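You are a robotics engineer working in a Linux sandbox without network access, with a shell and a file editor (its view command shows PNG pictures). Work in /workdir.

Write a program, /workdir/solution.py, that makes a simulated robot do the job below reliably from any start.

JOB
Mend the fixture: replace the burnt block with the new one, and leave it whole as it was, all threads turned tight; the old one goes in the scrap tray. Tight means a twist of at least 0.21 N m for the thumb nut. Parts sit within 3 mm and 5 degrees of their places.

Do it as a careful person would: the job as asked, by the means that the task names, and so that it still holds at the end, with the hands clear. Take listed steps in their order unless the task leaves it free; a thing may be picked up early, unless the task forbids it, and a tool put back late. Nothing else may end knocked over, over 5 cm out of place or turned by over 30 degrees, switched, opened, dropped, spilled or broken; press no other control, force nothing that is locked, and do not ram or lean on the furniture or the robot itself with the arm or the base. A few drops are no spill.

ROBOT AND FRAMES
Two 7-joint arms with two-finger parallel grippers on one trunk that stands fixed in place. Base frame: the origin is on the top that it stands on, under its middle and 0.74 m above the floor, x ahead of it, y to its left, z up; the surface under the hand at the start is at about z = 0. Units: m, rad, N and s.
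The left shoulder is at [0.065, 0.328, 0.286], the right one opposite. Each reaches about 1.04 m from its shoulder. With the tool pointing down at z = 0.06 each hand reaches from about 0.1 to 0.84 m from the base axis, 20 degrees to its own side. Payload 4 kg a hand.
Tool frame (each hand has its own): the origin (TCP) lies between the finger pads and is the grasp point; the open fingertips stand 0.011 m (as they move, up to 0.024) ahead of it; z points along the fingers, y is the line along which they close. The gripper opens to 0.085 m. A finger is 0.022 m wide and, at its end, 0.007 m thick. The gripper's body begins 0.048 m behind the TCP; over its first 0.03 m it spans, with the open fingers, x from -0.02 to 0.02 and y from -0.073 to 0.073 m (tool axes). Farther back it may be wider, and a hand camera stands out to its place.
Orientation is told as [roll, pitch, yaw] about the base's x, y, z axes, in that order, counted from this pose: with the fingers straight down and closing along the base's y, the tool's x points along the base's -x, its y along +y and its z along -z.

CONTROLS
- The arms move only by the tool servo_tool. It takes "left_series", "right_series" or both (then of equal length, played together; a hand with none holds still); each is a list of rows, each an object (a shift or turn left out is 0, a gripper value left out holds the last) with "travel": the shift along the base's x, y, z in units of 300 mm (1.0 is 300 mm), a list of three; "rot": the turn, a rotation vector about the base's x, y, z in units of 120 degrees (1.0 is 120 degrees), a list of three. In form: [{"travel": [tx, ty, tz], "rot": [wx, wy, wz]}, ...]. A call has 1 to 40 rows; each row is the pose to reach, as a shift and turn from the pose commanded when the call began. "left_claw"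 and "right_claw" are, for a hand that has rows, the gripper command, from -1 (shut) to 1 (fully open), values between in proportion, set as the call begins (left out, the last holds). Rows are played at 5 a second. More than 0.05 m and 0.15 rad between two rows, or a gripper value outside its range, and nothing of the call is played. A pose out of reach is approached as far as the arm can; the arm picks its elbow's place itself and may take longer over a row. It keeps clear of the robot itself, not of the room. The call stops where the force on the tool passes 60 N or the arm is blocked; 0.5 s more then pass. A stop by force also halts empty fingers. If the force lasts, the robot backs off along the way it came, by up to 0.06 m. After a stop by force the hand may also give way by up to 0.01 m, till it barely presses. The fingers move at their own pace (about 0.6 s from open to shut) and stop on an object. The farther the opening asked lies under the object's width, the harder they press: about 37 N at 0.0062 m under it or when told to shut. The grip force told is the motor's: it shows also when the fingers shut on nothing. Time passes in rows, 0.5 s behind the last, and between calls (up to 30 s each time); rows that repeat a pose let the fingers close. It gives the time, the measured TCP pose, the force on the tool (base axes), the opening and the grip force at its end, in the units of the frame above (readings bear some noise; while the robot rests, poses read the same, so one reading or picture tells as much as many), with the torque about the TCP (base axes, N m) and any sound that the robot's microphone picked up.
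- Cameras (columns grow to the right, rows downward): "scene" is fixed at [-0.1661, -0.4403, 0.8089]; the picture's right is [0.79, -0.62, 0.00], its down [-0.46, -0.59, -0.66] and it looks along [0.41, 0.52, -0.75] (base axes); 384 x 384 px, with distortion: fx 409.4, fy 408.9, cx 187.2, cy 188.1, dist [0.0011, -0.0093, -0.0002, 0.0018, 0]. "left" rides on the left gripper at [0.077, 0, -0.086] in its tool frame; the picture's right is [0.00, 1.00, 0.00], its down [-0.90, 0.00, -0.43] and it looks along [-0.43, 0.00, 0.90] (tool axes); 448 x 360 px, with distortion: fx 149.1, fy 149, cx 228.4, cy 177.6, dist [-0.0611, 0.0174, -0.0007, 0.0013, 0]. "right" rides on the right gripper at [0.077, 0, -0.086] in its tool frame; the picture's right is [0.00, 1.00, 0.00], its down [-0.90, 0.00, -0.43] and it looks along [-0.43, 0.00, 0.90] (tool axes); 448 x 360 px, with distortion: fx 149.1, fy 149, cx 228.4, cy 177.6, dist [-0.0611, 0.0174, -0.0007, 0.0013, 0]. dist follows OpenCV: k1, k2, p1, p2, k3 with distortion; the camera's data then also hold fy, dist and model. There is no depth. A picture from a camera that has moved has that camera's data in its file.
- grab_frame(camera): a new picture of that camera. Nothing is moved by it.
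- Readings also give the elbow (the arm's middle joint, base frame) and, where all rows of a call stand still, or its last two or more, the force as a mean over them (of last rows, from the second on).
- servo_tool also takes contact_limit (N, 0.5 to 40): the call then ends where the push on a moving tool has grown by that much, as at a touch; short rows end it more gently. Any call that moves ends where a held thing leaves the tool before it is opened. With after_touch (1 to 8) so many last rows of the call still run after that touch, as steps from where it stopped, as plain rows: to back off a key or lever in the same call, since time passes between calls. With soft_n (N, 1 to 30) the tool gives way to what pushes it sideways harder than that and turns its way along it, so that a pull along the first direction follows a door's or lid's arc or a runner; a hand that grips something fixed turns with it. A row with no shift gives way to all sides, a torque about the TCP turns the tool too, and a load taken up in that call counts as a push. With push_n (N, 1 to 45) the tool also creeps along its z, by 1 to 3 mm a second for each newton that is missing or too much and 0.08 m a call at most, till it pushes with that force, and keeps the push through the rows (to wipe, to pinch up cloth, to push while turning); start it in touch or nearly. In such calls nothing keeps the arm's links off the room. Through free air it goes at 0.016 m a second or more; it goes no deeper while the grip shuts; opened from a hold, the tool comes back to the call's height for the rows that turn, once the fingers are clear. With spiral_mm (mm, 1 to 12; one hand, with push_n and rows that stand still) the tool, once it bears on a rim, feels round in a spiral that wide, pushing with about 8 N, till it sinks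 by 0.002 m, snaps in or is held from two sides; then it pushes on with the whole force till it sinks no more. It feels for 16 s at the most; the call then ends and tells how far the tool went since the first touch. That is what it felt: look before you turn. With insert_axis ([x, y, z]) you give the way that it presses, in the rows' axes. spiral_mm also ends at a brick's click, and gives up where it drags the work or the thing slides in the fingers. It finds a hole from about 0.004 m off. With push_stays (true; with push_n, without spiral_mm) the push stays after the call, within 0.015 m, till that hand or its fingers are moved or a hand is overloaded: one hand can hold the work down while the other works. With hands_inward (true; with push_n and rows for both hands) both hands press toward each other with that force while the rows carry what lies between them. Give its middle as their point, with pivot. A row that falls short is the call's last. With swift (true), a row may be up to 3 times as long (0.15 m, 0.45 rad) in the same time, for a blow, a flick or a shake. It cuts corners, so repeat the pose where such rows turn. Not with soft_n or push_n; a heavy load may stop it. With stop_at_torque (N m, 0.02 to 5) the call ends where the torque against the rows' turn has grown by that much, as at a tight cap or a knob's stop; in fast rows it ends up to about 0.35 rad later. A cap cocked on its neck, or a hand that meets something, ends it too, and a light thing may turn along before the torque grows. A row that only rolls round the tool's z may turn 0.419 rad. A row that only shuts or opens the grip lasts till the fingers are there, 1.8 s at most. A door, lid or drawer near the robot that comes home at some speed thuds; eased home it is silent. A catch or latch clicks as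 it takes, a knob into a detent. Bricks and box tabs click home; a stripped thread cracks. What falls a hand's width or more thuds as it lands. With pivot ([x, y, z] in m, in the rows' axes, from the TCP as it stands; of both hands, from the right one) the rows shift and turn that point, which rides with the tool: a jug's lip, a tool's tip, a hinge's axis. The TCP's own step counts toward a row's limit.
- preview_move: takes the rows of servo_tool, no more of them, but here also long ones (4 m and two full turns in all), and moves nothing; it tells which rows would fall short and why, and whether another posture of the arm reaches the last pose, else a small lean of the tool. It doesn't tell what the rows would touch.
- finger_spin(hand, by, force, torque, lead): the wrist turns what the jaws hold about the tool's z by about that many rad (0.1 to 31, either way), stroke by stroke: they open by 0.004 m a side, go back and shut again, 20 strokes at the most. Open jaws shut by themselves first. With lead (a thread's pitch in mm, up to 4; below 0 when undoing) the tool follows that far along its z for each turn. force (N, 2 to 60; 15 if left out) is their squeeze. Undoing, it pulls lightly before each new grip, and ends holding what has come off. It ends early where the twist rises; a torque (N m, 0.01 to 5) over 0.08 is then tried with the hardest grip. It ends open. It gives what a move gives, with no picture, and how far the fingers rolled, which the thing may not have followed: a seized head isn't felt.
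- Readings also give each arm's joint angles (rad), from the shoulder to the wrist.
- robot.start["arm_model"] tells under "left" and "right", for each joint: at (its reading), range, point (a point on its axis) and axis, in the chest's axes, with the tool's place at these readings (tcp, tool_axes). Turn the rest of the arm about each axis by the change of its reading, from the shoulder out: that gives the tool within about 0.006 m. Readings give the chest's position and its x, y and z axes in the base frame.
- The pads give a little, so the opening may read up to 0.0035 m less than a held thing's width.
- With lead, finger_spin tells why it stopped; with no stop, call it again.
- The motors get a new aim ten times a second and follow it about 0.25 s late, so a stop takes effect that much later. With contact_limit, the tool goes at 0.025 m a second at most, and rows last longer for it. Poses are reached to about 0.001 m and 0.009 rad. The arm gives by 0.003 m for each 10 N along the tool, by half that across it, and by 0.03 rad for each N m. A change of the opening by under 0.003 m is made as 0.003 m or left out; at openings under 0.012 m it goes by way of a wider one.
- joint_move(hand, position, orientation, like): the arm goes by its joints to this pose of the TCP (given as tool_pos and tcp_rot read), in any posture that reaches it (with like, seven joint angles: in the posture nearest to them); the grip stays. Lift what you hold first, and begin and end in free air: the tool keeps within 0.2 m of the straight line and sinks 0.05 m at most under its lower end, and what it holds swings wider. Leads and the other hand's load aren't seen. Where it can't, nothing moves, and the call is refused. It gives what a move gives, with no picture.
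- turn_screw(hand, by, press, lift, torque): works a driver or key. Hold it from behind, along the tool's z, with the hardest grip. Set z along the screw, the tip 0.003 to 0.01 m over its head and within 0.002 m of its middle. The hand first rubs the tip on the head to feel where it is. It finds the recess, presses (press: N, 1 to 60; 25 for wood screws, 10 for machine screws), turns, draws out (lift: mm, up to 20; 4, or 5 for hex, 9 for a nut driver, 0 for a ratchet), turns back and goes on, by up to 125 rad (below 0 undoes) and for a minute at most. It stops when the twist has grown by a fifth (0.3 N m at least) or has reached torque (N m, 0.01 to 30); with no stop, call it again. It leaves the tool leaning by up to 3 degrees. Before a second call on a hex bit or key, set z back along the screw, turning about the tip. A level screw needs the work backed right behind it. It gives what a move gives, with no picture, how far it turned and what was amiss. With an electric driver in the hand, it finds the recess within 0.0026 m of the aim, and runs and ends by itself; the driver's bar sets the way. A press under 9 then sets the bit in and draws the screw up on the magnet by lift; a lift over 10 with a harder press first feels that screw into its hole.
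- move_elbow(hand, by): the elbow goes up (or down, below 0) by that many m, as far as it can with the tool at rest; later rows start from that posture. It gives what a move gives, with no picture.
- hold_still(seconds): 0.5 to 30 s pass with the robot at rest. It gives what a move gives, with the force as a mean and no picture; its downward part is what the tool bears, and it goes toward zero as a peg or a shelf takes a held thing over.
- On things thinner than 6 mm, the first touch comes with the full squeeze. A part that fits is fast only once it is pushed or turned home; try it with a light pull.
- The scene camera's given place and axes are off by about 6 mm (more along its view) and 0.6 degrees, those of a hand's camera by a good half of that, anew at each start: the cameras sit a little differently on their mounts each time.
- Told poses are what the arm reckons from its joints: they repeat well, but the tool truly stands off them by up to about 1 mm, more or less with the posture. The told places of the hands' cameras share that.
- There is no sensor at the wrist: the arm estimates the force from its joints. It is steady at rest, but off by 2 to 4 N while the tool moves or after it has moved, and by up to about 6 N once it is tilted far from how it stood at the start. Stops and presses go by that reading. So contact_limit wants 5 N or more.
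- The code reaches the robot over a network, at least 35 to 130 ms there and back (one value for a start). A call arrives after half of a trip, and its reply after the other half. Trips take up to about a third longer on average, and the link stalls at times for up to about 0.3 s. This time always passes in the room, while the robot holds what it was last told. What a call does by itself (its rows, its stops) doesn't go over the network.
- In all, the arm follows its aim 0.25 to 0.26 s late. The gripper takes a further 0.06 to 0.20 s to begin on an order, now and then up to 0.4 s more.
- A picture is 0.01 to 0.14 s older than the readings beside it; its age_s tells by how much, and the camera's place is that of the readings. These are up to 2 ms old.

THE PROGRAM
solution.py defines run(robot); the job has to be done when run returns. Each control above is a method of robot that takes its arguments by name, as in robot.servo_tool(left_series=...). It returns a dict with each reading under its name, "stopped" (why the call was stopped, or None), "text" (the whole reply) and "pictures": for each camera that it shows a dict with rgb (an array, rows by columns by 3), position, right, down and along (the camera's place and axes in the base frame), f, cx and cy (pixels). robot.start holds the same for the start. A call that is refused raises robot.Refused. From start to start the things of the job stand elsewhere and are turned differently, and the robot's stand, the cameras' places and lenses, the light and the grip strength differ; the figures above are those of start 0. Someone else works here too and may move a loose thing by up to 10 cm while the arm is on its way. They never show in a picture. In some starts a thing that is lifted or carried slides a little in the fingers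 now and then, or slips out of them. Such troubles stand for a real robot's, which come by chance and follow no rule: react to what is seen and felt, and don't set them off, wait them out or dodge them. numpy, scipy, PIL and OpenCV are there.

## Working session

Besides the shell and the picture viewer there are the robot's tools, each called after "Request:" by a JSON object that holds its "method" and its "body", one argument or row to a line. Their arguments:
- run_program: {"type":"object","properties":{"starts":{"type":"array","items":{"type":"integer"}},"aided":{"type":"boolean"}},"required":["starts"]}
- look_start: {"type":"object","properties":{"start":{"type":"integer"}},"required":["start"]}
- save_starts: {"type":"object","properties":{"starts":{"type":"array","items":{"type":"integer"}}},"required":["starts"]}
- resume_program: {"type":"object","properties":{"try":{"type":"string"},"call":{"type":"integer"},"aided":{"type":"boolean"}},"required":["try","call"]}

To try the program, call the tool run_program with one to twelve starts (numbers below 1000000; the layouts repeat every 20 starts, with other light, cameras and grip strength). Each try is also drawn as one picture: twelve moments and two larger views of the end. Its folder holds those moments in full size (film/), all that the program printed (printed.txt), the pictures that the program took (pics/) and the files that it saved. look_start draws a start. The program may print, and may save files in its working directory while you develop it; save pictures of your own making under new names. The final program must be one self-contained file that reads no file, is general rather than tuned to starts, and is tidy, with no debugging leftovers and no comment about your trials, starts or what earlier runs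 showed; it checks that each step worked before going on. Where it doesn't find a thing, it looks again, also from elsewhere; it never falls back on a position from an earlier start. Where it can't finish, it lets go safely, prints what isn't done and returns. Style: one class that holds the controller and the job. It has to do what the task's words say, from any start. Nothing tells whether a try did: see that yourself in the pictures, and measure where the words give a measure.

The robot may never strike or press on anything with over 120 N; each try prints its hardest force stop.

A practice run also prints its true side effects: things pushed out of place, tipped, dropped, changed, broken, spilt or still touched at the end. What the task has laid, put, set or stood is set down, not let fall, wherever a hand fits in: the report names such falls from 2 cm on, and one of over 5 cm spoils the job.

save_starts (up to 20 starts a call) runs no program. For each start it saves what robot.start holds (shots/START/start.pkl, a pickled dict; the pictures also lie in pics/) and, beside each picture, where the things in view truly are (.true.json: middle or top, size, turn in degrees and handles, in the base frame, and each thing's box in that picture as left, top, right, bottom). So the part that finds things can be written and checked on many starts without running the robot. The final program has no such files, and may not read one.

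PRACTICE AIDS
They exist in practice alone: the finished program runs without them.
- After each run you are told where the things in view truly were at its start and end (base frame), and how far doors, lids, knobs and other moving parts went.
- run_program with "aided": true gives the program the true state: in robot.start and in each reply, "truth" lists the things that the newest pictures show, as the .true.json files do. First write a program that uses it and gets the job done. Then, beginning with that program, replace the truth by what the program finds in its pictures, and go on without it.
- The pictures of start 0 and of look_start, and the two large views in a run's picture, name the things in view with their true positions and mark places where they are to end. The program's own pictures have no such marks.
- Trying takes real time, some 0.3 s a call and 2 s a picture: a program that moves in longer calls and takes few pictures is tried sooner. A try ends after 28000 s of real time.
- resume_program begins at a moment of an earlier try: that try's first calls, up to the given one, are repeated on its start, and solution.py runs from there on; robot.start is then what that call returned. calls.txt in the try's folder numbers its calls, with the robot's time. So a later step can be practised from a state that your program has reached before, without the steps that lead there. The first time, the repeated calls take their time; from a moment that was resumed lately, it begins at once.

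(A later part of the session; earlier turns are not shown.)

View /tmp/m.png

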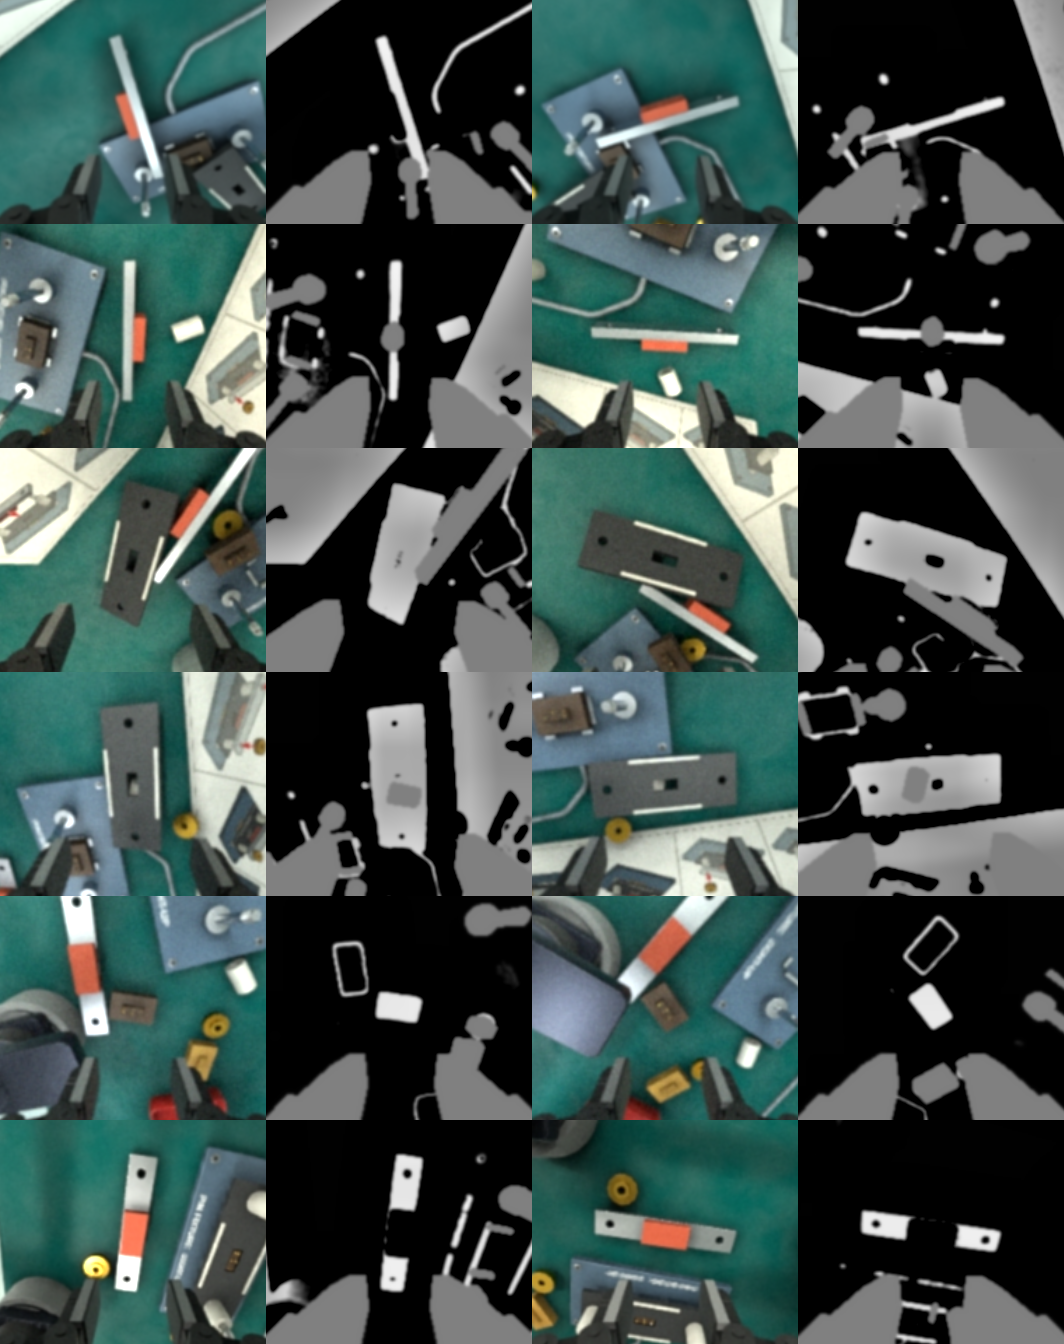

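```bash
cd /workdir; wc src/mend.py; ls dev; sed -n 1,420p src/mend.py
```

```text
 1301  7874 66829 src/mend.py
base.py
build.sh
cases.py
collect.py
colstat.py
ed.py
ev.sh
hooks.py
mont.py
mv.sh
off.py
short.py
sum.py
t_cal.py
t_col.py
t_det.py
t_dim.py
t_dim2.py
t_dim3.py
t_guess.py
t_m.py
t_model.py
t_model2.py
t_pool.py
t_rule.py
t_wb.py
vis.py
x_drop.py
x_park.py
x_tight.py
"""Mends the pin fixture: takes it apart, swaps the burnt block for the new one and builds it up again.

Things are found by fitting models of their edges to the pictures of the working hand's camera.
A frame is a 4 x 4 matrix. A tool pose is [x, y, z, yaw, tilt about x, tilt about y]; its yaw runs on
beyond a full turn, as the wrist does.
"""
from functools import lru_cache
from itertools import groupby, product
from types import SimpleNamespace as Record

import cv2
import numpy as np
from scipy.spatial.transform import Rotation


# ---------------------------------------------------------------- geometry

def frame(position=(0, 0, 0), turn=(0, 0, 0)):
    result = np.eye(4)
    result[:3, :3] = cv2.Rodrigues(np.array(turn, float))[0]
    result[:3, 3] = position
    return result


def apply(transform, points):
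    return np.asarray(points, float) @ transform[:3, :3].T + transform[:3, 3]


def tool_frame(pose):
    return frame(pose[:3], (pose[4], pose[5], 0)) @ frame(turn=(0, 0, pose[3])) @ np.diag([-1.0, 1, -1, 1])


def tool_pose(tool):
    tilt = tilt_of(-tool[:3, 2])
    return np.r_[tool[:3, 3], heading(-tool[:3, 0] @ frame(turn=(*tilt, 0))[:3, :3]), tilt]


def heading(vector):
    return np.arctan2(vector[1], vector[0])


def direction(angle):
    return np.array([np.cos(angle), np.sin(angle)])


def wrap(angle, period=2 * np.pi):
    return (angle + period / 2) % period - period / 2


def tilt_of(axis):
    """The turn about x and y that takes the vertical into this axis."""
    return np.arctan2(np.hypot(*axis[:2]), axis[2]) * direction(heading(axis) + np.pi / 2)


def at_height(pose, z):
    return np.r_[pose[:2], z, pose[3:]]


def ramp(value, low, high):
    return np.clip((value - low) / (high - low), 0, 1)


def prism(outline, bottom, top, is_round=False, drawn=True):
    """A convex upright solid; one without height is a mark on a face."""
    sides = np.roll(outline, -1, 0) - outline
    normals = np.c_[sides[:, 1], -sides[:, 0]] / np.linalg.norm(sides, axis=1)[:, None]
    walls = np.c_[normals, np.zeros(len(outline)), (normals * outline).sum(1)]
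    return Record(outline=outline, bottom=bottom, top=top, is_round=is_round, drawn=drawn,
                  planes=np.r_[walls, [[0, 0, 1, top], [0, 0, -1, -bottom]]],
                  corners=np.array([(x, y, z) for z in (bottom, top) for x, y in outline]))


def box(length, width, bottom, top, x=0.0, y=0.0, drawn=True):
    outline = np.array([[1, 1], [-1, 1], [-1, -1], [1, -1]]) * [length / 2, width / 2] + [x, y]
    return prism(outline, bottom, top, False, drawn)


def disc(diameter, bottom, top, x=0.0, y=0.0, drawn=True):
    outline = direction(np.arange(16) * np.pi / 8).T * diameter * 0.506 + [x, y]
    return prism(outline, bottom, top, True, drawn)


def shifted(solids, by):
    return [prism(s.outline + by[:2], s.bottom + by[2], s.top + by[2], s.is_round, s.drawn) for s in solids]


def hidden(solids, points, eye, margin):
    """Tells which of the points the solids, grown by the margin, hide from the eye."""
    result = np.zeros(len(points), bool)
    for solid in solids:
        if solid.top > solid.bottom:
            room = solid.planes[:, 3] + margin - points @ solid.planes[:, :3].T
            rate = (eye - points) @ solid.planes[:, :3].T
            rate[np.abs(rate) < 1e-12] = 1e-12
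            enters = np.where(rate < 0, room / rate, 0).max(1)
            leaves = np.where(rate > 0, room / rate, 1).min(1)
            result |= enters < leaves
    return result


def edge_points(solids, eye, with_sides):
    """Points along the top rims of the drawn solids, or along all edges, with the edges' directions."""
    starts, ends = [], []
    for solid in (s for s in solids if s.drawn or with_sides):
        low, high = np.split(solid.corners, 2)
        starts.append(high)
        ends.append(np.roll(high, -1, 0))
        if with_sides and solid.top > solid.bottom + 0.003:
            facing = solid.planes[:-2, :3] @ eye > solid.planes[:-2, 3]
            upright = (facing != np.roll(facing, 1)) | (not solid.is_round)
            starts += [low, low[upright]]
            ends += [np.roll(low, -1, 0), high[upright]]
    starts, spans = np.concatenate(starts), np.concatenate(ends) - np.concatenate(starts)
    lengths = np.linalg.norm(spans, axis=1)
    counts = np.ceil(lengths / 0.004).astype(int)
    edge = np.repeat(np.arange(len(counts)), counts)
    along = np.concatenate([(np.arange(count) + 0.5) / count for count in counts])
    return starts[edge] + spans[edge] * along[:, None], spans[edge] / lengths[edge, None]


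def fingertip(gap):
    """How far the fingertips stand ahead of the TCP at this opening."""
    return np.sqrt(0.0572 ** 2 - (gap / 2 - 0.005) ** 2) - 0.0332


def gripper_hulls(gap):
    """Corners of convex pieces that enclose fingers, links and palm, in the tool frame."""
    pad, tip = gap / 2, fingertip(gap)
    pieces = [
        [(0.011, pad, tip), (0.011, pad + 0.008, tip), (0.011, pad + 0.016, tip - 0.012),
         (0.0135, pad + 0.022, tip - 0.036), (0.011, pad, tip - 0.038)],
        [(0.0195, pad + 0.002, tip - 0.04), (0.0195, pad + 0.014, tip - 0.038), (0.0195, 0.02, -0.09),
         (0.0195, 0.007, -0.08)],
        [(0.0135, pad + 0.01, tip - 0.04), (0.0135, pad + 0.027, tip - 0.036),
         (0.0135, 0.045 + 0.65 * pad, -0.072), (0.0135, 0.03, -0.085)],
        [(0.02, 0, -0.05), (0.02, 0.022, -0.05), (0.0375, 0.04, -0.088), (0.0375, 0, -0.088)]]
    return [np.array([(front * x, side * y, z) for x, y, z in piece for front in (-1, 1)])
            for piece in pieces for side in (-1, 1)]


@lru_cache
def hand_points(gap):
    """Points that fill the gripper, its camera and the wrist, in the tool frame."""
    hulls = gripper_hulls(gap) + [box(0.05, 0.09, -0.12, -0.075, 0.08).corners,
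                                  box(0.09, 0.09, -0.36, -0.11).corners]
    return np.concatenate([(share * hull[:, None] + (1 - share) * hull).reshape(-1, 3)
                           for hull in hulls for share in (0.25, 0.5)])


# ---------------------------------------------------------------- what the job is made of

SIDES = {'left': 1, 'right': -1}
SHOULDER = np.array([0.065, 0.328, 0.286])
WRIST_BEHIND_TCP = 0.31
# The left arm's column, and the mast with its foot; then the circles outside which a hand can turn freely.
POSTS = [disc(0.13, 0, 0.7, 0.06, 0.33), box(0.13, 0.05, 0, 0.7, -0.045), box(0.19, 0.055, 0, 0.125, -0.025),
         disc(0.1, 0, 0.1)]
ROUND_POSTS = (((0.06, 0.33), 0.19), ((-0.02, 0), 0.15))
WRIST_SWING = 0.75 * np.pi
TRAVEL_HEIGHT, OVERVIEW_HEIGHT, CLEAR_HEIGHT = 0.145, 0.32, 0.39
# The hand can lean far with its camera up, but less far with its camera down.
FAR_LEAN, LEAN = 1.02, 0.55
PRESS = 0.003
GOOD_FIT, SURE_FIT = 0.55, 0.68
AT_REST = (0.005, 0.005, 0.0002, 0.002, 0.002, 0.1)
ANYHOW = (0.005, 0.005, 0.005, 0.15, 0.15, 0.15)
FLOORS = (0, 0.004, 0.012, 0.036, 0.076)

STUDS = (-0.06, 0.06)
STUD_TIP, THREAD_START, STUD_LEDGE = 0.0885, 0.0835, 0.076
PITCH, THREAD_TURNS = 0.00125, 6
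TIGHTENING_TORQUE = 0.5
BASE_SIZE = np.array([0.1946, 0.103])
BASE = ([box(*BASE_SIZE, 0, 0.012)]
        + [disc(0.023, 0.012, 0.028, x, drawn=False) for x in STUDS]
        + [disc(0.008, 0.028, STUD_TIP, x, drawn=False) for x in STUDS]
        + [box(0.004, 0.025, 0.012, 0.017, x, drawn=False) for x in (-0.028, 0.028)])

UPRIGHT, ON_SIDE, ON_END, OVERTURNED = (0, 0, 0), (np.pi / 2, 0, 0), (0, np.pi / 2, 0), (np.pi, 0, 0)

# A kind's frame lies in the middle of its underside, x along its length. The fingertips stay `clear` above
# that underside, `rests` are the ways it can lie, and `catches` the heights at which it can snag going on.
NUT = Record(size=(0.03, 0.03, 0.015), is_round=True, colour='brass', clear=0.0024,
             rests=(UPRIGHT, ON_END, OVERTURNED), catches=(STUD_TIP,),
             solids=[disc(0.03, 0.0045, 0.015), disc(0.015, 0, 0.0045)] + [disc(0.0085, z, z) for z in (0, 0.015)])
SLEEVE = Record(size=(0.02, 0.02, 0.03), is_round=True, colour='pale', clear=0.006,
                rests=(UPRIGHT, ON_END), catches=(STUD_TIP, STUD_LEDGE),
                solids=[disc(0.02, 0, 0.03)] + [disc(0.008, z, z) for z in (0, 0.03)])
BAR = Record(size=(0.152, 0.026, 0.022), is_round=False, colour='pale', clear=0.009,
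             rests=(UPRIGHT, ON_SIDE, OVERTURNED), catches=(STUD_TIP - 0.012, STUD_LEDGE - 0.012),
             solids=[box(0.152, 0.026, 0.012, 0.022), box(0.05, 0.024, 0, 0.012, drawn=False)]
             + [disc(0.009, z, z, x) for x, z in product(STUDS, (0.012, 0.022))])
PLATE = Record(size=(0.152, 0.056, 0.008), is_round=False, colour='grey', clear=0.0018,
               rests=(UPRIGHT, OVERTURNED), catches=(STUD_TIP, STUD_LEDGE),
               solids=[box(0.152, 0.056, 0, 0.008)] + [box(0.025, 0.011, z, z) for z in (0, 0.008)]
               + [disc(0.009, z, z, x) for x, z in product(STUDS, (0, 0.008))]
               + [box(0.074, 0.004, 0.008, 0.01, 0, y) for y in (-0.026, 0.026)])
BLOCK = Record(size=(0.048, 0.03, 0.016), is_round=False, colour='brass', clear=0.005,
               rests=(UPRIGHT, ON_SIDE, ON_END, OVERTURNED), catches=(0.017,),
               solids=[box(0.048, 0.03, 0, 0.016), box(0.022, 0.009, 0.016, 0.025, drawn=False)])
BURNT_BLOCK = Record(**{**vars(BLOCK), 'colour': 'brown'})
TRAY = Record(size=(0.13, 0.1, 0.028), is_round=False, colour='red', rests=(UPRIGHT,),
              solids=[box(0.13, 0.1, 0, 0.004, drawn=False), box(0.13, 0.1, 0.028, 0.028)]
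              + [box(0.003, 0.1, 0, 0.028, x, drawn=False) for x in (-0.0635, 0.0635)]
              + [box(0.13, 0.003, 0, 0.028, 0, y, drawn=False) for y in (-0.0485, 0.0485)])

# Maps of the table top have x in their columns and y in their rows.
CELL, MAP_CORNER = 0.0025, np.array([-0.1, -0.6])
MAP = np.stack(np.meshgrid(np.arange(320), np.arange(480)), -1) * CELL + MAP_CORNER


def cells(points):
    """The index of the map's cells under these points."""
    index = np.round((np.asarray(points)[..., :2] - MAP_CORNER) / CELL).astype(int)
    return np.clip(index[..., 1], 0, MAP.shape[0] - 1), np.clip(index[..., 0], 0, MAP.shape[1] - 1)


def brush(size):
    return cv2.getStructuringElement(cv2.MORPH_ELLIPSE, (size, size))


def distance_from(mask):
    return cv2.distanceTransform((mask == 0).astype(np.uint8), cv2.DIST_L2, 5) * CELL


def middle(kind, pose):
    return apply(pose, (0, 0, kind.size[2] / 2))


def span(kind, pose):
    """The heights of a thing's lowest and highest points."""
    heights = apply(pose, np.concatenate([solid.corners for solid in kind.solids]))[:, 2]
    return heights.min(), heights.max()


def jogged(kind, pose, shift, turn):
    """The frame of a thing that is turned about its middle and shifted."""
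    centre = middle(kind, pose)
    return frame(centre + shift, turn) @ frame(-centre) @ pose


def laid(kind, turned, place, floor):
    """The frame of a thing that is turned this way and rests on the floor with its middle over the place."""
    return frame((*(place[:2] - middle(kind, turned)[:2]), floor - span(kind, turned)[0])) @ turned


def settled(kind, pose, floor):
    """The frame of a thing that has come to rest from this one, on the side that was lowest."""
    up = max((sign * pose[:3, axis] for axis, sign in product(range(3), (1, -1))), key=lambda axis: axis[2])
    return laid(kind, frame(turn=(*-tilt_of(up), 0)) @ pose, middle(kind, pose), floor)


def overturned(kind, pose):
    return jogged(kind, pose, 0, pose[:3, 0] * np.pi)


def righted(kind, pose):
    """The same frame, but with its z upward for a sleeve, whose ends are alike."""
    return overturned(kind, pose) if kind is SLEEVE and pose[2, 2] < -0.1 else pose


def is_level(pose):
    return pose[2, 2] > 0.999


# ---------------------------------------------------------------- pictures

def project(view, points, camera=None):
    camera = view.camera if camera is None else camera
    local = (points - camera[:3, 3]) @ camera[:3, :3]
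    depth = np.maximum(local[..., 2], 1e-3)
    x, y = local[..., 0] / depth, local[..., 1] / depth
    fx, fy, cx, cy, k1, k2, p1, p2, k3 = view.lens
    r = np.minimum(x * x + y * y, 6)
    return np.clip(np.stack([fx * (x * k + 2 * p1 * x * y + p2 * (r + 2 * x * x)) + cx,
                             fy * (y * k + p1 * (r + 2 * y * y) + 2 * p2 * x * y) + cy], -1), -5000, 5000)


def sample(image, pixels):
    flat = pixels.reshape(-1, 2).astype(np.float32)
    padded = np.pad(flat, ((0, 1024 - len(flat) % 1024), (0, 0))).reshape(-1, 1024, 2)
    values = cv2.remap(image, padded, None, cv2.INTER_LINEAR).reshape(-1, *image.shape[2:])
    return values[:len(flat)].reshape(pixels.shape[:-1] + image.shape[2:])


def from_above(view, image, z):
    """The map that the picture gives of the level plane at this height."""
    return sample(image, project(view, np.dstack([MAP, np.full(MAP.shape[:2], z)])))


def silhouette(view, hulls):
    mask = np.zeros(view.image.shape[:2], np.float32)
    for hull in hulls:
        cv2.fillConvexPoly(mask, cv2.convexHull(np.round(project(view, hull)).astype(np.int32)), 1.0)
    return mask


def hulls_of(things):
    return [apply(pose, s.corners) for solids, pose in things for s in solids if s.top > s.bottom]


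def place_camera(view, camera):
    """Sets where the view was taken from, and masks the gripper in it."""
    view.camera = camera
    gripper = [] if view.tool is None else [apply(view.tool, hull) for hull in gripper_hulls(view.gap)]
    view.open = cv2.erode(1 - silhouette(view, gripper), np.ones((3, 3), np.uint8), borderValue=0)


def camera_frame(picture):
    axes = Rotation.from_matrix(np.array([picture['right'], picture['down'], picture['along']]).T)
    return frame(picture['position'], axes.as_rotvec())


def make_view(picture, camera, tool=None, gap=None):
    """A picture with its camera, and with a map for each colour that matters."""
    lens = (picture['f'], picture.get('fy', picture['f']), picture['cx'] - 0.5, picture['cy'] - 0.5,
            *picture.get('dist', [0] * 5))
    view = Record(told=camera, tool=tool, gap=gap, lens=lens,
                  image=cv2.GaussianBlur(picture['rgb'].astype(np.float32), (0, 0), 0.6))
    place_camera(view, view.told)
    balanced = view.image
    if tool is not None:
        gripper = view.image[cv2.erode(1 - view.open, brush(15)) > 0]
        cast = gripper[np.ptp(gripper, axis=1) < 8 + 0.3 * gripper.mean(1)].mean(0)
        balanced = view.image * cast.mean() / cast
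    log = np.log(balanced + 8)
    red, blue = log[..., 0] - log[..., 1], log[..., 2] - log[..., 1]
    grey = ramp(np.abs(blue - red), 0.2, 0.1) * ramp(np.abs(red), 0.28, 0.16)
    warm = ramp(red, -0.08, 0.05) * ramp(red, 0.7, 0.5)
    glare = ramp(view.image[..., :2].min(-1), 225, 245)
    view.colours = {'mat': ramp(red + blue, -0.15, -0.35) * ramp(red, -0.15, -0.3) * ramp(blue, -0.45, -0.3),
                    'red': ramp(red, 0.35, 0.55) * ramp(blue, -0.45, -0.3),
                    'brass': np.maximum(warm * ramp(red - blue, 0.25, 0.5) * ramp(blue, -0.12, -0.28), glare),
                    'brown': warm * ramp(red - blue, 0.08, 0.2),
                    'grey': grey,
                    'pale': grey * ramp(balanced[..., 0], 60, 90)}
    return view


def visible_edges(view, solids, pose, others, with_sides):
    """The model's edge points that the view can show, with their pixels and the edges' normals there."""
    eye = apply(np.linalg.inv(pose), view.camera[:3, 3])
    points, directions = edge_points(solids, eye, with_sides)
    seen = ~hidden(solids, points, eye, -0.0003)
    for other, other_pose in others:
        into = np.linalg.inv(other_pose) @ pose
        seen &= ~hidden(other, apply(into, points), apply(into, eye), 0.0005)
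    pixels = project(view, apply(pose, points))
    along = project(view, apply(pose, points + directions * 1e-4)) - pixels
    size = np.linalg.norm(along, axis=1)
    seen &= (sample(view.open, pixels) > 0.99) & (size > 0.01)
    return points[seen], pixels[seen], along[seen, ::-1] * [1, -1] / size[seen, None]


def edge_strength(view, pixels, normals):
    along = normals[..., ::-1] * [1, -1]
    step = sum(sample(view.image, pixels + along * k + normals * 0.75)
               - sample(view.image, pixels + along * k - normals * 0.75) for k in (-1, 0, 1))
    return np.linalg.norm(step, axis=-1) / 3


def best_shift(view, pixels, normals, reach):
    shifts = np.array(list(product(np.arange(-reach, reach + 1.0), repeat=2)))
    strength = edge_strength(view, pixels + shifts[:, None], normals[None])
    return shifts[(strength / (strength + 20)).mean(1).argmax()]


def match_edges(view, pixels, normals, reach):
    """For each pixel, the nearest strong edge along its normal and how far that edge can be trusted."""
    steps = np.arange(-reach - 0.5, reach + 0.51, 0.5)
    strength = edge_strength(view, pixels[:, None] + steps[:, None] * normals[:, None], normals[:, None])
    before, here, after = strength[:, :-2], strength[:, 1:-1], strength[:, 2:]
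    merit = ((here >= before) & (here > after)) * here / (here + 20) * np.exp(-0.5 * (steps[1:-1] / reach) ** 2)
    best = np.arange(len(pixels)), merit.argmax(1)
    curve = np.minimum(before[best] + after[best] - 2 * here[best], -1e-6)
    offsets = (steps[1:-1][best[1]] + 0.25 * (before[best] - after[best]) / curve) * (merit[best] > 0)
    return pixels + offsets[:, None] * normals, ramp(here[best], 5, 20) * (merit[best] > 0)


def fit_edges(views, solids, pose_of, spread, search, others=(), with_sides=False, camera_of=None):
    """Finds the parameters, each expected within its spread of 0, that lay the model's edges on the views'.

    Returns them, and for each point of the edges how well the views bear it out.
    """
    def errors(values):
        pose = pose_of(values)
        return np.concatenate([
            ((project(view, apply(pose, points), camera_of and camera_of(values, view)) - found) * normals).sum(1)
            for view, points, found, normals, _ in matches])

    x, spread = np.zeros(len(spread)), np.array(spread, float)
    for reach in (3, 3, 2, 1.5, 1.5) if search > 4 else (3, 2, 1.5):
        matches = []
        for view in views:
            if camera_of:
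                place_camera(view, camera_of(x, view))
            points, pixels, normals = visible_edges(view, solids, pose_of(x), others, with_sides)
            if len(points) >= 10:
                found, trust = match_edges(view, pixels + best_shift(view, pixels, normals, search), normals, reach)
                matches.append((view, points, found, normals, trust))
        if not matches:
            return x, np.zeros(1)
        trust = np.concatenate([match[-1] for match in matches])
        for step in range(1, 7):
            error = errors(x)
            slopes = np.stack([(errors(x + nudge / 100) - error) * 100 for nudge in np.diag(spread)], 1)
            weights = trust / (1 + (error / max(0.5, (reach + search) / step)) ** 2)
            x = x - spread * np.linalg.solve(slopes.T @ (slopes * weights[:, None]) + np.eye(len(x)),
                                             slopes.T @ (weights * error) + x / spread)
        search = 0
    return x, trust * np.exp(-0.5 * (errors(x) / 0.8) ** 2)


def cover(views, rewards, kind, guess):
    """Shakes a thing about from this frame, ever less, keeping what covers most of the views' rewards."""
    rng, corners, centre = np.random.default_rng(0), kind.solids[0].corners, middle(kind, guess)
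    points = apply(guess, rng.dirichlet(np.full(len(corners), 1 / len(corners)), 60) @ corners) - centre
    best, reach = np.zeros((1, 6)), 0.008 + 0.2 * kind.size[0]
    for scale in 0.7 ** np.arange(10):
```

```bash
cd /workdir; sed -n 420,860p src/mend.py
```

```text
    for scale in 0.7 ** np.arange(10):
        tries = rng.choice(best, 1000) + rng.normal(size=(1000, 6)) * scale * (reach, reach, 0.012, 0.12, 0.12, 0.45)
        moved = points @ Rotation.from_rotvec(-tries[:, 3:]).as_matrix() + centre + tries[:, None, :3]
        gain = sum(sample(reward, project(view, moved)).mean(1) for view, reward in zip(views, rewards))
        best = tries[np.argsort(-gain)[:30]]
    return jogged(kind, guess, *np.split(best.mean(0), 2))


# ---------------------------------------------------------------- the controller and the job

class Mender:
    """Does the job with one arm, the one across from the fixture; the other waits at the side."""

    def __init__(self, robot):
        self.robot, self.reading = robot, robot.start
        self.aims, self.brackets = {}, {}
        for hand in SIDES:
            self.hand = hand
            self.aim = self.measured()
            self.brackets[hand] = np.linalg.inv(tool_frame(self.aim)) @ camera_frame(robot.start['pictures'][hand])
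        self.camera_error = np.eye(4)
        self.fixture = None
        self.good_posture = None
        self.held = None
        self.mat_seen = np.zeros(MAP.shape[:2], bool)
        self.taken_spots = []

        def part(name, kind, x=0.0, z=0.0):
            return Record(name=name, kind=kind, seat=np.array([x, 0, z]), pose=None, grip=None, width=None,
                          square=False, state='found')

        self.nuts = [part('thumb nut', NUT, x, 0.076) for x in STUDS]
        self.bar = part('bridge bar', BAR, z=0.054)
        self.sleeves = [part('sleeve', SLEEVE, x, 0.036) for x in STUDS]
        self.plate = part('nest plate', PLATE, z=0.028)
        self.burnt = part('burnt block', BURNT_BLOCK, z=0.012)
        self.new = part('new block', BLOCK, z=0.012)
        self.tray = part('scrap tray', TRAY)
        self.stack = [self.burnt, self.plate, *self.sleeves, self.bar, *self.nuts]

    # ------------------------------------------------------------ the job

    def run(self):
        steps = [('find the fixture', self.find_fixture), ('find the new block and the tray', self.survey_table)]
        steps += [(f'take off a {p.name}', self.take_off, p) for p in self.stack[:0:-1]]
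        steps += [('put the burnt block in the tray', self.scrap)]
        steps += [(f'fit a {p.name}', self.put_on, p) for p in [self.new, *self.stack[1:]]]
        steps += [('check the finished job', self.inspect)]
        for number, (_, action, *parts) in enumerate(steps):
            try:
                action(*parts)
            except (RuntimeError, self.robot.Refused) as trouble:
                print(f'Stopped: {trouble}. Not done:', '; '.join(step[0] for step in steps[number:]))
                break
        self.withdraw()

    def take_off(self, part):
        self.bring(part, self.lay_aside, self.is_aside)

    def scrap(self):
        self.bring(self.burnt, self.lay_in_tray, self.is_in_tray)

    def put_on(self, part):
        for _ in range(3):
            self.bring(part, self.mount, self.is_mounted)
            if part.kind is not NUT or self.screw_on(part):
                return
            part.state = 'found'
        raise RuntimeError('a thumb nut will not go tight')

    def bring(self, part, deliver, has_arrived):
        """Picks the part up and delivers it, from wherever it is, till it is seen to have arrived.

        A part that could not be gripped squarely is laid aside first, to be gripped anew.
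        """
        for _ in range(14):
            self.regain_posture()
            self.find(part)
            if has_arrived(part):
                return
            if self.pick(part):
                (deliver if part.square else self.lay_aside)(part)
        raise RuntimeError(f'the {part.name} could not be brought to its place')

    def inspect(self):
        for part in (self.bar, *self.nuts):
            self.find(part)
            if not self.is_seated(part):
                raise RuntimeError(f'the {part.name} is not in its place')
        self.scrap()

    def withdraw(self):
        try:
            if self.held:
                self.lay_aside(self.held)
        except (RuntimeError, self.robot.Refused):
            self.set_down(self.held, at_height(self.aim, self.aim[2] - span(self.held.kind, self.held_pose())[0]))
        self.move(at_height(self.aim, max(self.aim[2], OVERVIEW_HEIGHT)))

    # ------------------------------------------------------------ where parts belong

    def seat_of(self, part, z=None):
        return self.fixture @ frame(part.seat if z is None else (*part.seat[:2], z))

    def offset(self, part):
        """Where the part is from its seat, in the fixture's axes."""
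        return apply(np.linalg.inv(self.seat_of(part)), part.pose[:3, 3])

    def is_lined_up(self, part):
        turn = wrap(heading(part.pose[:, 0]) - heading(self.fixture[:, 0]), np.pi)
        return (np.hypot(*self.offset(part)[:2]) < 0.003 and part.pose[2, 2] > 0.997
                and (part.kind.is_round or abs(turn) < 0.08))

    def is_seated(self, part):
        return self.is_lined_up(part) and abs(self.offset(part)[2]) < 0.003

    def is_mounted(self, part):
        """Tells whether the part was felt to go all the way down, and is seen to have stayed there."""
        return (part.state == 'bedded' and self.is_lined_up(part)
                and self.offset(part)[2] < (0.01 if part.kind is NUT else 0.003))

    def is_aside(self, part):
        return part.state == 'set down' and part.pose[2, 2] > 0.98 and part.pose[2, 3] < 0.003

    def is_in_tray(self, part):
        place = apply(np.linalg.inv(self.tray.pose), middle(part.kind, part.pose))
        return part.state == 'set down' and (np.abs(place) < [0.052, 0.037, 0.02]).all()

    # ------------------------------------------------------------ handling parts

    def pick(self, part):
        """Grips the part and lifts it; tells whether it is in the hand."""
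        threaded = part.kind is NUT and self.is_lined_up(part) and part.pose[2, 3] < THREAD_START + 0.002
        if not (self.unscrew(part) if threaded else self.grasp(part)):
            return False
        start = self.aim
        if self.move(at_height(start, max(start[2] + 0.01, TRAVEL_HEIGHT)), step=0.01, guard=20):
            return self.still_holding()
        if self.still_holding():
            self.set_down(part, start)
        return False

    def grasp(self, part):
        """Shuts the fingers on the part, after a last look from close by if it lies loose."""
        if self.is_seated(part):
            part.pose = self.seat_of(part)
        pose, width = self.choose(self.grasps(part), f'grip the {part.name}', part)
        across = tool_frame(pose)[:3, 1]
        back = np.cross(across, np.cross((0, 0, 1), across)) * max(0.03, np.ptp(span(part.kind, part.pose)) + 0.01)
        if not self.travel(pose + np.r_[back, 0, 0, 0], width + 0.014):
            return False
        if not self.is_lined_up(part):
            self.move(pose + np.r_[back, 0, 0, 0])
            planned = part.pose
            if not self.confirm(part, self.look()):
                return False
            shift = (middle(part.kind, part.pose) - middle(part.kind, planned)) * (1, 1, 0)
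            if np.linalg.norm(shift) > 0.012 or abs(part.pose[2, 2] - planned[2, 2]) > 0.2:
                return False
            part.pose = frame(shift) @ planned
            pose[:3] += shift
            self.move(pose + np.r_[back, 0, 0, 0])
        if self.lower(pose, step=0.006) and self.close_on(width):
            self.take_hold(part, width)
            return True
        self.open_to(width + 0.014)
        return False

    def closings(self, part):
        """The lines along which the fingers can close on the part, with its width along each."""
        kind, axes = part.kind, part.pose[:3, :3].T
        lines = [(axes[k], kind.size[k]) for k in ((2,) if kind.is_round else (0, 1, 2)) if kind.size[k] < 0.06]
        if kind.is_round:
            yaw = self.yaw_at(part.pose[:3, 3]) if is_level(part.pose) else heading(axes[2])
            first = np.cross(axes[2], (*direction(yaw), 0)) if is_level(part.pose) else (*direction(yaw + np.pi / 2), 0)
            lines += [(apply(frame(turn=axes[2] * k * np.pi / 8), first), kind.size[1]) for k in range(8)]
        return [(sign * line, width) for line, width in lines if abs(line[2]) < 0.85 for sign in (1, -1)]

    def grasps(self, part):
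        """Ways to grip the part. One that lies over is best taken with a lean, so that it can be stood up."""
        kind, centre = part.kind, middle(part.kind, part.pose)
        corners = np.clip(np.concatenate([solid.corners for solid in kind.solids]), -0.03, 0.03)
        clear = kind.clear if part.pose[2, 2] > 0.9 else 0.003
        for (across, width), lean in product(self.closings(part), (0, -0.25, 0.25, -LEAN, LEAN, FAR_LEAN)):
            down = tool_frame(np.r_[0, 0, 0, heading(across) - np.pi / 2, 0, 0])
            down = down @ frame(turn=(-np.arcsin(across[2]), 0, 0))
            tool = down @ frame(turn=(0, lean, 0))
            up = righted(kind, tool_frame(np.zeros(6)) @ tool.T @ part.pose)[:3, 2]
            askew = np.arccos(min(up[2], 1))
            left_over = max(0, askew - (LEAN if up[0] > 0.3 else FAR_LEAN))
            cost = ((askew > 0.04) + (width != kind.size[1]) + 0.3 * abs(lean) + 0.5 * askew + 2 * left_over
                    + 2 * abs(across[2]))
            depth = ((apply(part.pose, corners) - centre) @ down[:3, 2]).max() - clear
            for along, short in product((0, -0.035, 0.035) if kind.size[0] > 0.1 else (0,), (0, 0.003, 0.007)):
                if short < depth + 0.001:
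                    pads = depth - short - 0.008 * np.cos(lean) - 0.011 * abs(np.sin(lean))
                    place = centre + along * part.pose[:3, 0] + pads * down[:3, 2]
                    pose = tool_pose(frame(place - tool[:3, 2] * (fingertip(width) - 0.008)) @ tool)
                    yield cost + 40 * abs(along) + 250 * short, pose, width

    def take_hold(self, part, width):
        """Notes how the part lies in the fingers, which have just centred it."""
        level = tool_frame(np.zeros(6))
        turned = level @ np.linalg.inv(tool_frame(np.r_[self.measured()[:3], self.aim[3:]])) @ part.pose
        turned[1, 3] -= middle(part.kind, turned)[1]
        part.grip, part.width = level @ righted(part.kind, turned), width
        part.square = is_level(part.pose) and is_level(turned) and width == part.kind.size[1] and abs(turned[0, 3]) < 0.005
        part.state, self.held = 'held', part

    def held_pose(self):
        return tool_frame(self.aim) @ self.held.grip

    def still_holding(self):
        """Tells whether the part is still in the fingers; if not, notes where it left them."""
        part = self.held
        if part and self.gap() < part.width - 0.005:
            floor = self.heights([part])[cells(middle(part.kind, self.held_pose()))]
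            part.pose = settled(part.kind, self.held_pose(), floor)
            self.held = None
        return self.held is not None

    def sits_true(self, part):
        """Looks at the part in the fingers and measures it; tells whether it is still as it was gripped."""
        view = self.look()
        guess = view.tool @ part.grip
        spread = (0.003, 0.0007, 0.0005, 0.005, 0.01, 0.01)
        fit = self.fit_part(part, [view], guess, spread, 2, view.tool)
        moved = (middle(part.kind, fit.pose) - middle(part.kind, guess)) @ view.tool[:3, :3]
        if fit.score < 0.45 or np.linalg.norm(moved) > 0.002:
            return False
        part.grip = frame((0.7 * moved[0], 0, 0)) @ part.grip
        return True

    def carrying_pose(self, part, place, floor, yaw, lean=(0, 0), most=FAR_LEAN):
        """The tool pose that rests the held part on the floor, as nearly upright as this much tilt can turn it."""
        tilt = -tilt_of((tool_frame(np.r_[0, 0, 0, yaw, 0, 0]) @ part.grip)[:3, 2])
        pose = np.r_[0, 0, 0, yaw, lean + tilt * most / max(most, np.linalg.norm(tilt))]
        turned = tool_frame(pose) @ part.grip
        pose[:3] = (laid(part.kind, turned, place, floor) - turned)[:3, 3]
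        if not part.square:
            pose[2] -= min(0, apply(tool_frame(pose), hand_points(part.width + 0.014))[:, 2].min() - 0.001)
        return pose

    def yaw_for(self, part, along):
        """The tool's yaw at which the held part's length points this way."""
        return along - heading((tool_frame(np.zeros(6)) @ part.grip)[:, 0])

    def lay_aside(self, part):
        """Sets the held part down on a free spot of the mat, upright or turned toward that."""
        for attempt in range(5):
            options = []
            for cost, spot, yaws in self.free_spots(part):
                for yaw, most in product(yaws, (FAR_LEAN,) if part.square else (FAR_LEAN, LEAN, 0.01)):
                    pose = self.carrying_pose(part, spot, 0, yaw, most=most)
                    planned = tool_frame(pose) @ part.grip
                    left_over = np.arccos(min(planned[2, 2], 1))
                    options.append((cost + 8 * left_over + 200 * span(part.kind, planned)[0], pose, part.width))
            pose, _ = self.choose(options, f'lay the {part.name} aside')
            if not self.travel(pose):
                if not self.still_holding():
                    return
            elif attempt == 4 or self.spot_is_free(part, tool_frame(pose) @ part.grip):
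                return self.set_down(part, pose)
        raise RuntimeError(f'the {part.name} could not be carried aside')

    def lay_in_tray(self, part):
        """Sets the held part down in the tray, leaning the hand where the tray is too near the shoulder."""
        if np.linalg.norm(self.aim[:2] - self.tray.pose[:2, 3]) > 0.06:
            self.find(self.tray)
        if not self.still_holding():
            return
        options = []
        for x, turn, lean, aside in product((0, -0.02, 0.02), np.arange(12) * np.pi / 6, (0, 0.2, 0.35, 0.5),
                                            (0, -0.6, 0.6, -1.2, 1.2)):
            place = apply(self.tray.pose, (x, 0, 0))
            outward = heading(place - self.shoulder()) + aside
            pose = self.carrying_pose(part, place, 0.004, outward + turn, lean * direction(outward + np.pi / 2))
            options.append((2 * lean + 10 * abs(x), pose, part.width))
        pose, _ = self.choose(options, 'reach into the tray')
        if self.travel(pose):
            self.set_down(part, pose)
        elif self.still_holding():
            self.lay_aside(part)

    def set_down(self, part, pose):
        """Lowers the held part till it bears, lets go and rises."""
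        self.move(at_height(pose, min(self.aim[2], pose[2] + 0.05)))
        self.lower(at_height(pose, min(self.aim[2], pose[2] + 0.01)), step=0.006)
        for depth in (PRESS, 2 * PRESS, 4 * PRESS):
            if not self.still_holding() or self.lag() > PRESS / 2 or not self.lower(at_height(pose, pose[2] - depth)):
                break
        self.release(part, pose, 'set down')

    def release(self, part, pose, state):
        """Lets go of the part, which rests where this tool pose was to bring it."""
        if self.still_holding():
            planned = tool_frame(pose) @ part.grip
            part.pose = settled(part.kind, planned, span(part.kind, planned)[0] if part.square else 0)
            part.state, self.held = state, None
            self.play([at_height(self.aim, self.measured()[2] - 0.0005)], part.width + 0.014)
        self.rise()

    def mount(self, part):
        """Puts the held part on its studs or into its seat; one that has slid in the fingers is laid aside."""
        kind, seat = part.kind, self.seat_of(part)[:3, 3]
        floor = THREAD_START if kind is NUT else seat[2]
        yaws = ([self.yaw_at(seat) + k * np.pi / 6 for k in range(12)] if kind.is_round else
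                [self.yaw_for(part, heading(self.fixture[:, 0])) + k * np.pi for k in range(2)])
        pose, _ = self.choose(((0, self.carrying_pose(part, seat, floor, yaw), part.width) for yaw in yaws),
                              f'fit the {part.name}')
        stages = [pose[2] - floor + catch for catch in kind.catches]
        if self.travel(pose) and self.move(at_height(pose, stages[0] + 0.022)) and self.sits_true(part):
            pose = self.carrying_pose(part, seat, floor, pose[3])
            self.settle(at_height(pose, stages[0] + 0.008))
            if all(self.sink(part, z) for z in stages) and self.bed(pose[2]):
                return self.release(part, pose, 'bedded')
        if self.still_holding():
            self.rise()
        if self.still_holding():
            self.lay_aside(part)

    def sink(self, part, z):
        """Gets the held part past a height at which it can snag, feeling round for the way if it does."""
        for radii in ((0.0003, 0.0013), (0.0013, 0.0024), (0.0024, 0.0035), None):
            if not self.still_holding():
                return False
            if self.lower(at_height(self.aim, z - PRESS)):
                return True
            if radii is None or self.measured()[2] > z + 0.004:
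                return False
            centre = at_height(self.aim, self.measured()[2] - 0.0024)
            share = np.linspace(0, 1, 25)
            spiral = np.tile(centre, (len(share), 1))
            spiral[:, :2] += (np.interp(share, (0, 1), radii) * direction(4 * np.pi * share)).T
            if not part.kind.is_round:
                spiral[:, 3] += 0.012 * np.sin(10 * np.pi * share)
            self.play([*spiral, centre])
            if self.lag() < 0.0012:
                self.move(np.r_[self.measured()[:2], self.aim[2:]])

    def bed(self, z):
        """Lowers the held part the rest of the way; tells whether it came to bear at the right height."""
        self.lower(at_height(self.aim, z - 0.002), step=0.005)
        return self.still_holding() and self.measured()[2] < z + 0.0025

    # ------------------------------------------------------------ threads

    def reach_for_nut(self, nut, z, sense):
        """Sets the open fingers round a nut whose underside is at this height on its stud.

        Returns the stroke that the hand has room for in this sense of turning, or 0 if it cannot get there.
        """
        place = self.seat_of(nut, z + NUT.clear + fingertip(NUT.size[1]))[:3, 3]
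        yaws = self.neutral_yaw(place) + sense * np.linspace(-WRIST_SWING, WRIST_SWING, 33)
        heights = self.heights([nut])
        runs = groupby(yaws, lambda yaw: self.is_clear(np.r_[place, yaw, 0, 0], NUT.size[1], heights))
        widest = max((list(run) for is_clear, run in runs if is_clear), key=len, default=None)
        if widest:
            start = np.r_[place, widest[0], 0, 0]
            if self.travel(start, 0.042) and self.lower(start, step=0.006):
                return widest[-1] - widest[0]
        return 0

    def comes_loose(self):
        """Pulls lightly on the gripped nut; tells whether it follows."""
        start, z = self.aim, self.measured()[2]
        self.move(at_height(start, start[2] + 0.004))
        follows = self.measured()[2] > z + 0.0028
        if not follows:
            self.move(start)
        return follows

    def unscrew(self, nut):
        """Turns the nut back stroke by stroke; tells whether it ends holding it."""
        to_go = max(THREAD_START - nut.pose[2, 3], 0)
        stroke = self.reach_for_nut(nut, THREAD_START - to_go, 1)
        start, turns = self.aim, 0
        while stroke and turns < 2 * THREAD_TURNS and self.close_on(NUT.size[1]):
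            turns += stroke / (2 * np.pi)
            rise = min(turns * PITCH, to_go + 0.001)
            self.move(start + [0, 0, rise, stroke, 0, 0])
            if rise > to_go + 0.0005:
                nut.pose = self.seat_of(nut, THREAD_START)
                self.take_hold(nut, NUT.size[1])
                if self.comes_loose():
                    return True
                self.held = None
            self.open_to(0.042)
            self.move(start + [0, 0, rise, 0, 0, 0])
        self.open_to(0.042)
        return False

    def screw_on(self, nut):
        """Runs the nut down its stud with a light grip, then tightens it; tells whether it is tight and home."""
        stroke = self.reach_for_nut(nut, THREAD_START, -1)
        if not stroke:
            return False
        start, free_turns = self.aim, THREAD_TURNS - 0.75
        count = int(np.ceil(free_turns * 2 * np.pi / -stroke - 0.01))
        for drop in np.linspace(0, free_turns * PITCH, count + 1)[1:]:
            gripped = self.close_on(NUT.size[1], 0.005)
            if gripped:
                self.move(start - [0, 0, drop + 0.001, free_turns * 2 * np.pi / count, 0, 0])
            self.open_to(0.042)
            if not gripped:
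                return False
            self.move(start - [0, 0, drop, 0, 0, 0])
        proofs = 0
        for _ in range(5):
            self.move(at_height(start, max(self.aim[2], start[2] - THREAD_TURNS * PITCH)))
            self.reading = self.robot.finger_spin(hand=self.hand, by=12, lead=PITCH * 1000, force=40 if proofs else 15,
                                                  torque=TIGHTENING_TORQUE)
            self.aim = self.measured()
            proofs = proofs + 1 if 'torque' in (self.reading['stopped'] or '') else 0
            if proofs == 2:
                break
        nut.pose = self.seat_of(nut)
        self.open_to(0.044)
        self.find(nut)
        return proofs == 2 and self.is_seated(nut)

    # ------------------------------------------------------------ finding things

    def look(self):
        """A view from the hand's camera, placed by the same readings as the hand's moves are."""
        picture, bracket = self.robot.grab_frame(camera=self.hand)['pictures'][self.hand], self.brackets[self.hand]
        tool = camera_frame(picture) @ np.linalg.inv(bracket)
        tool[:3, 3] = self.measured()[:3]
        view = make_view(picture, tool @ bracket, tool, self.gap())
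        place_camera(view, view.told @ self.camera_error)
        if self.fixture is not None:
            self.note_mat(view)
        return view

    def note_mat(self, view):
        mat = cv2.erode(view.colours['mat'] * view.open, brush(3))
        self.mat_seen |= from_above(view, mat, 0) > 0.8

    def find_fixture(self):
        """Looks over the table with all cameras, then measures the likeliest place from near by."""
        for hand in SIDES:
```

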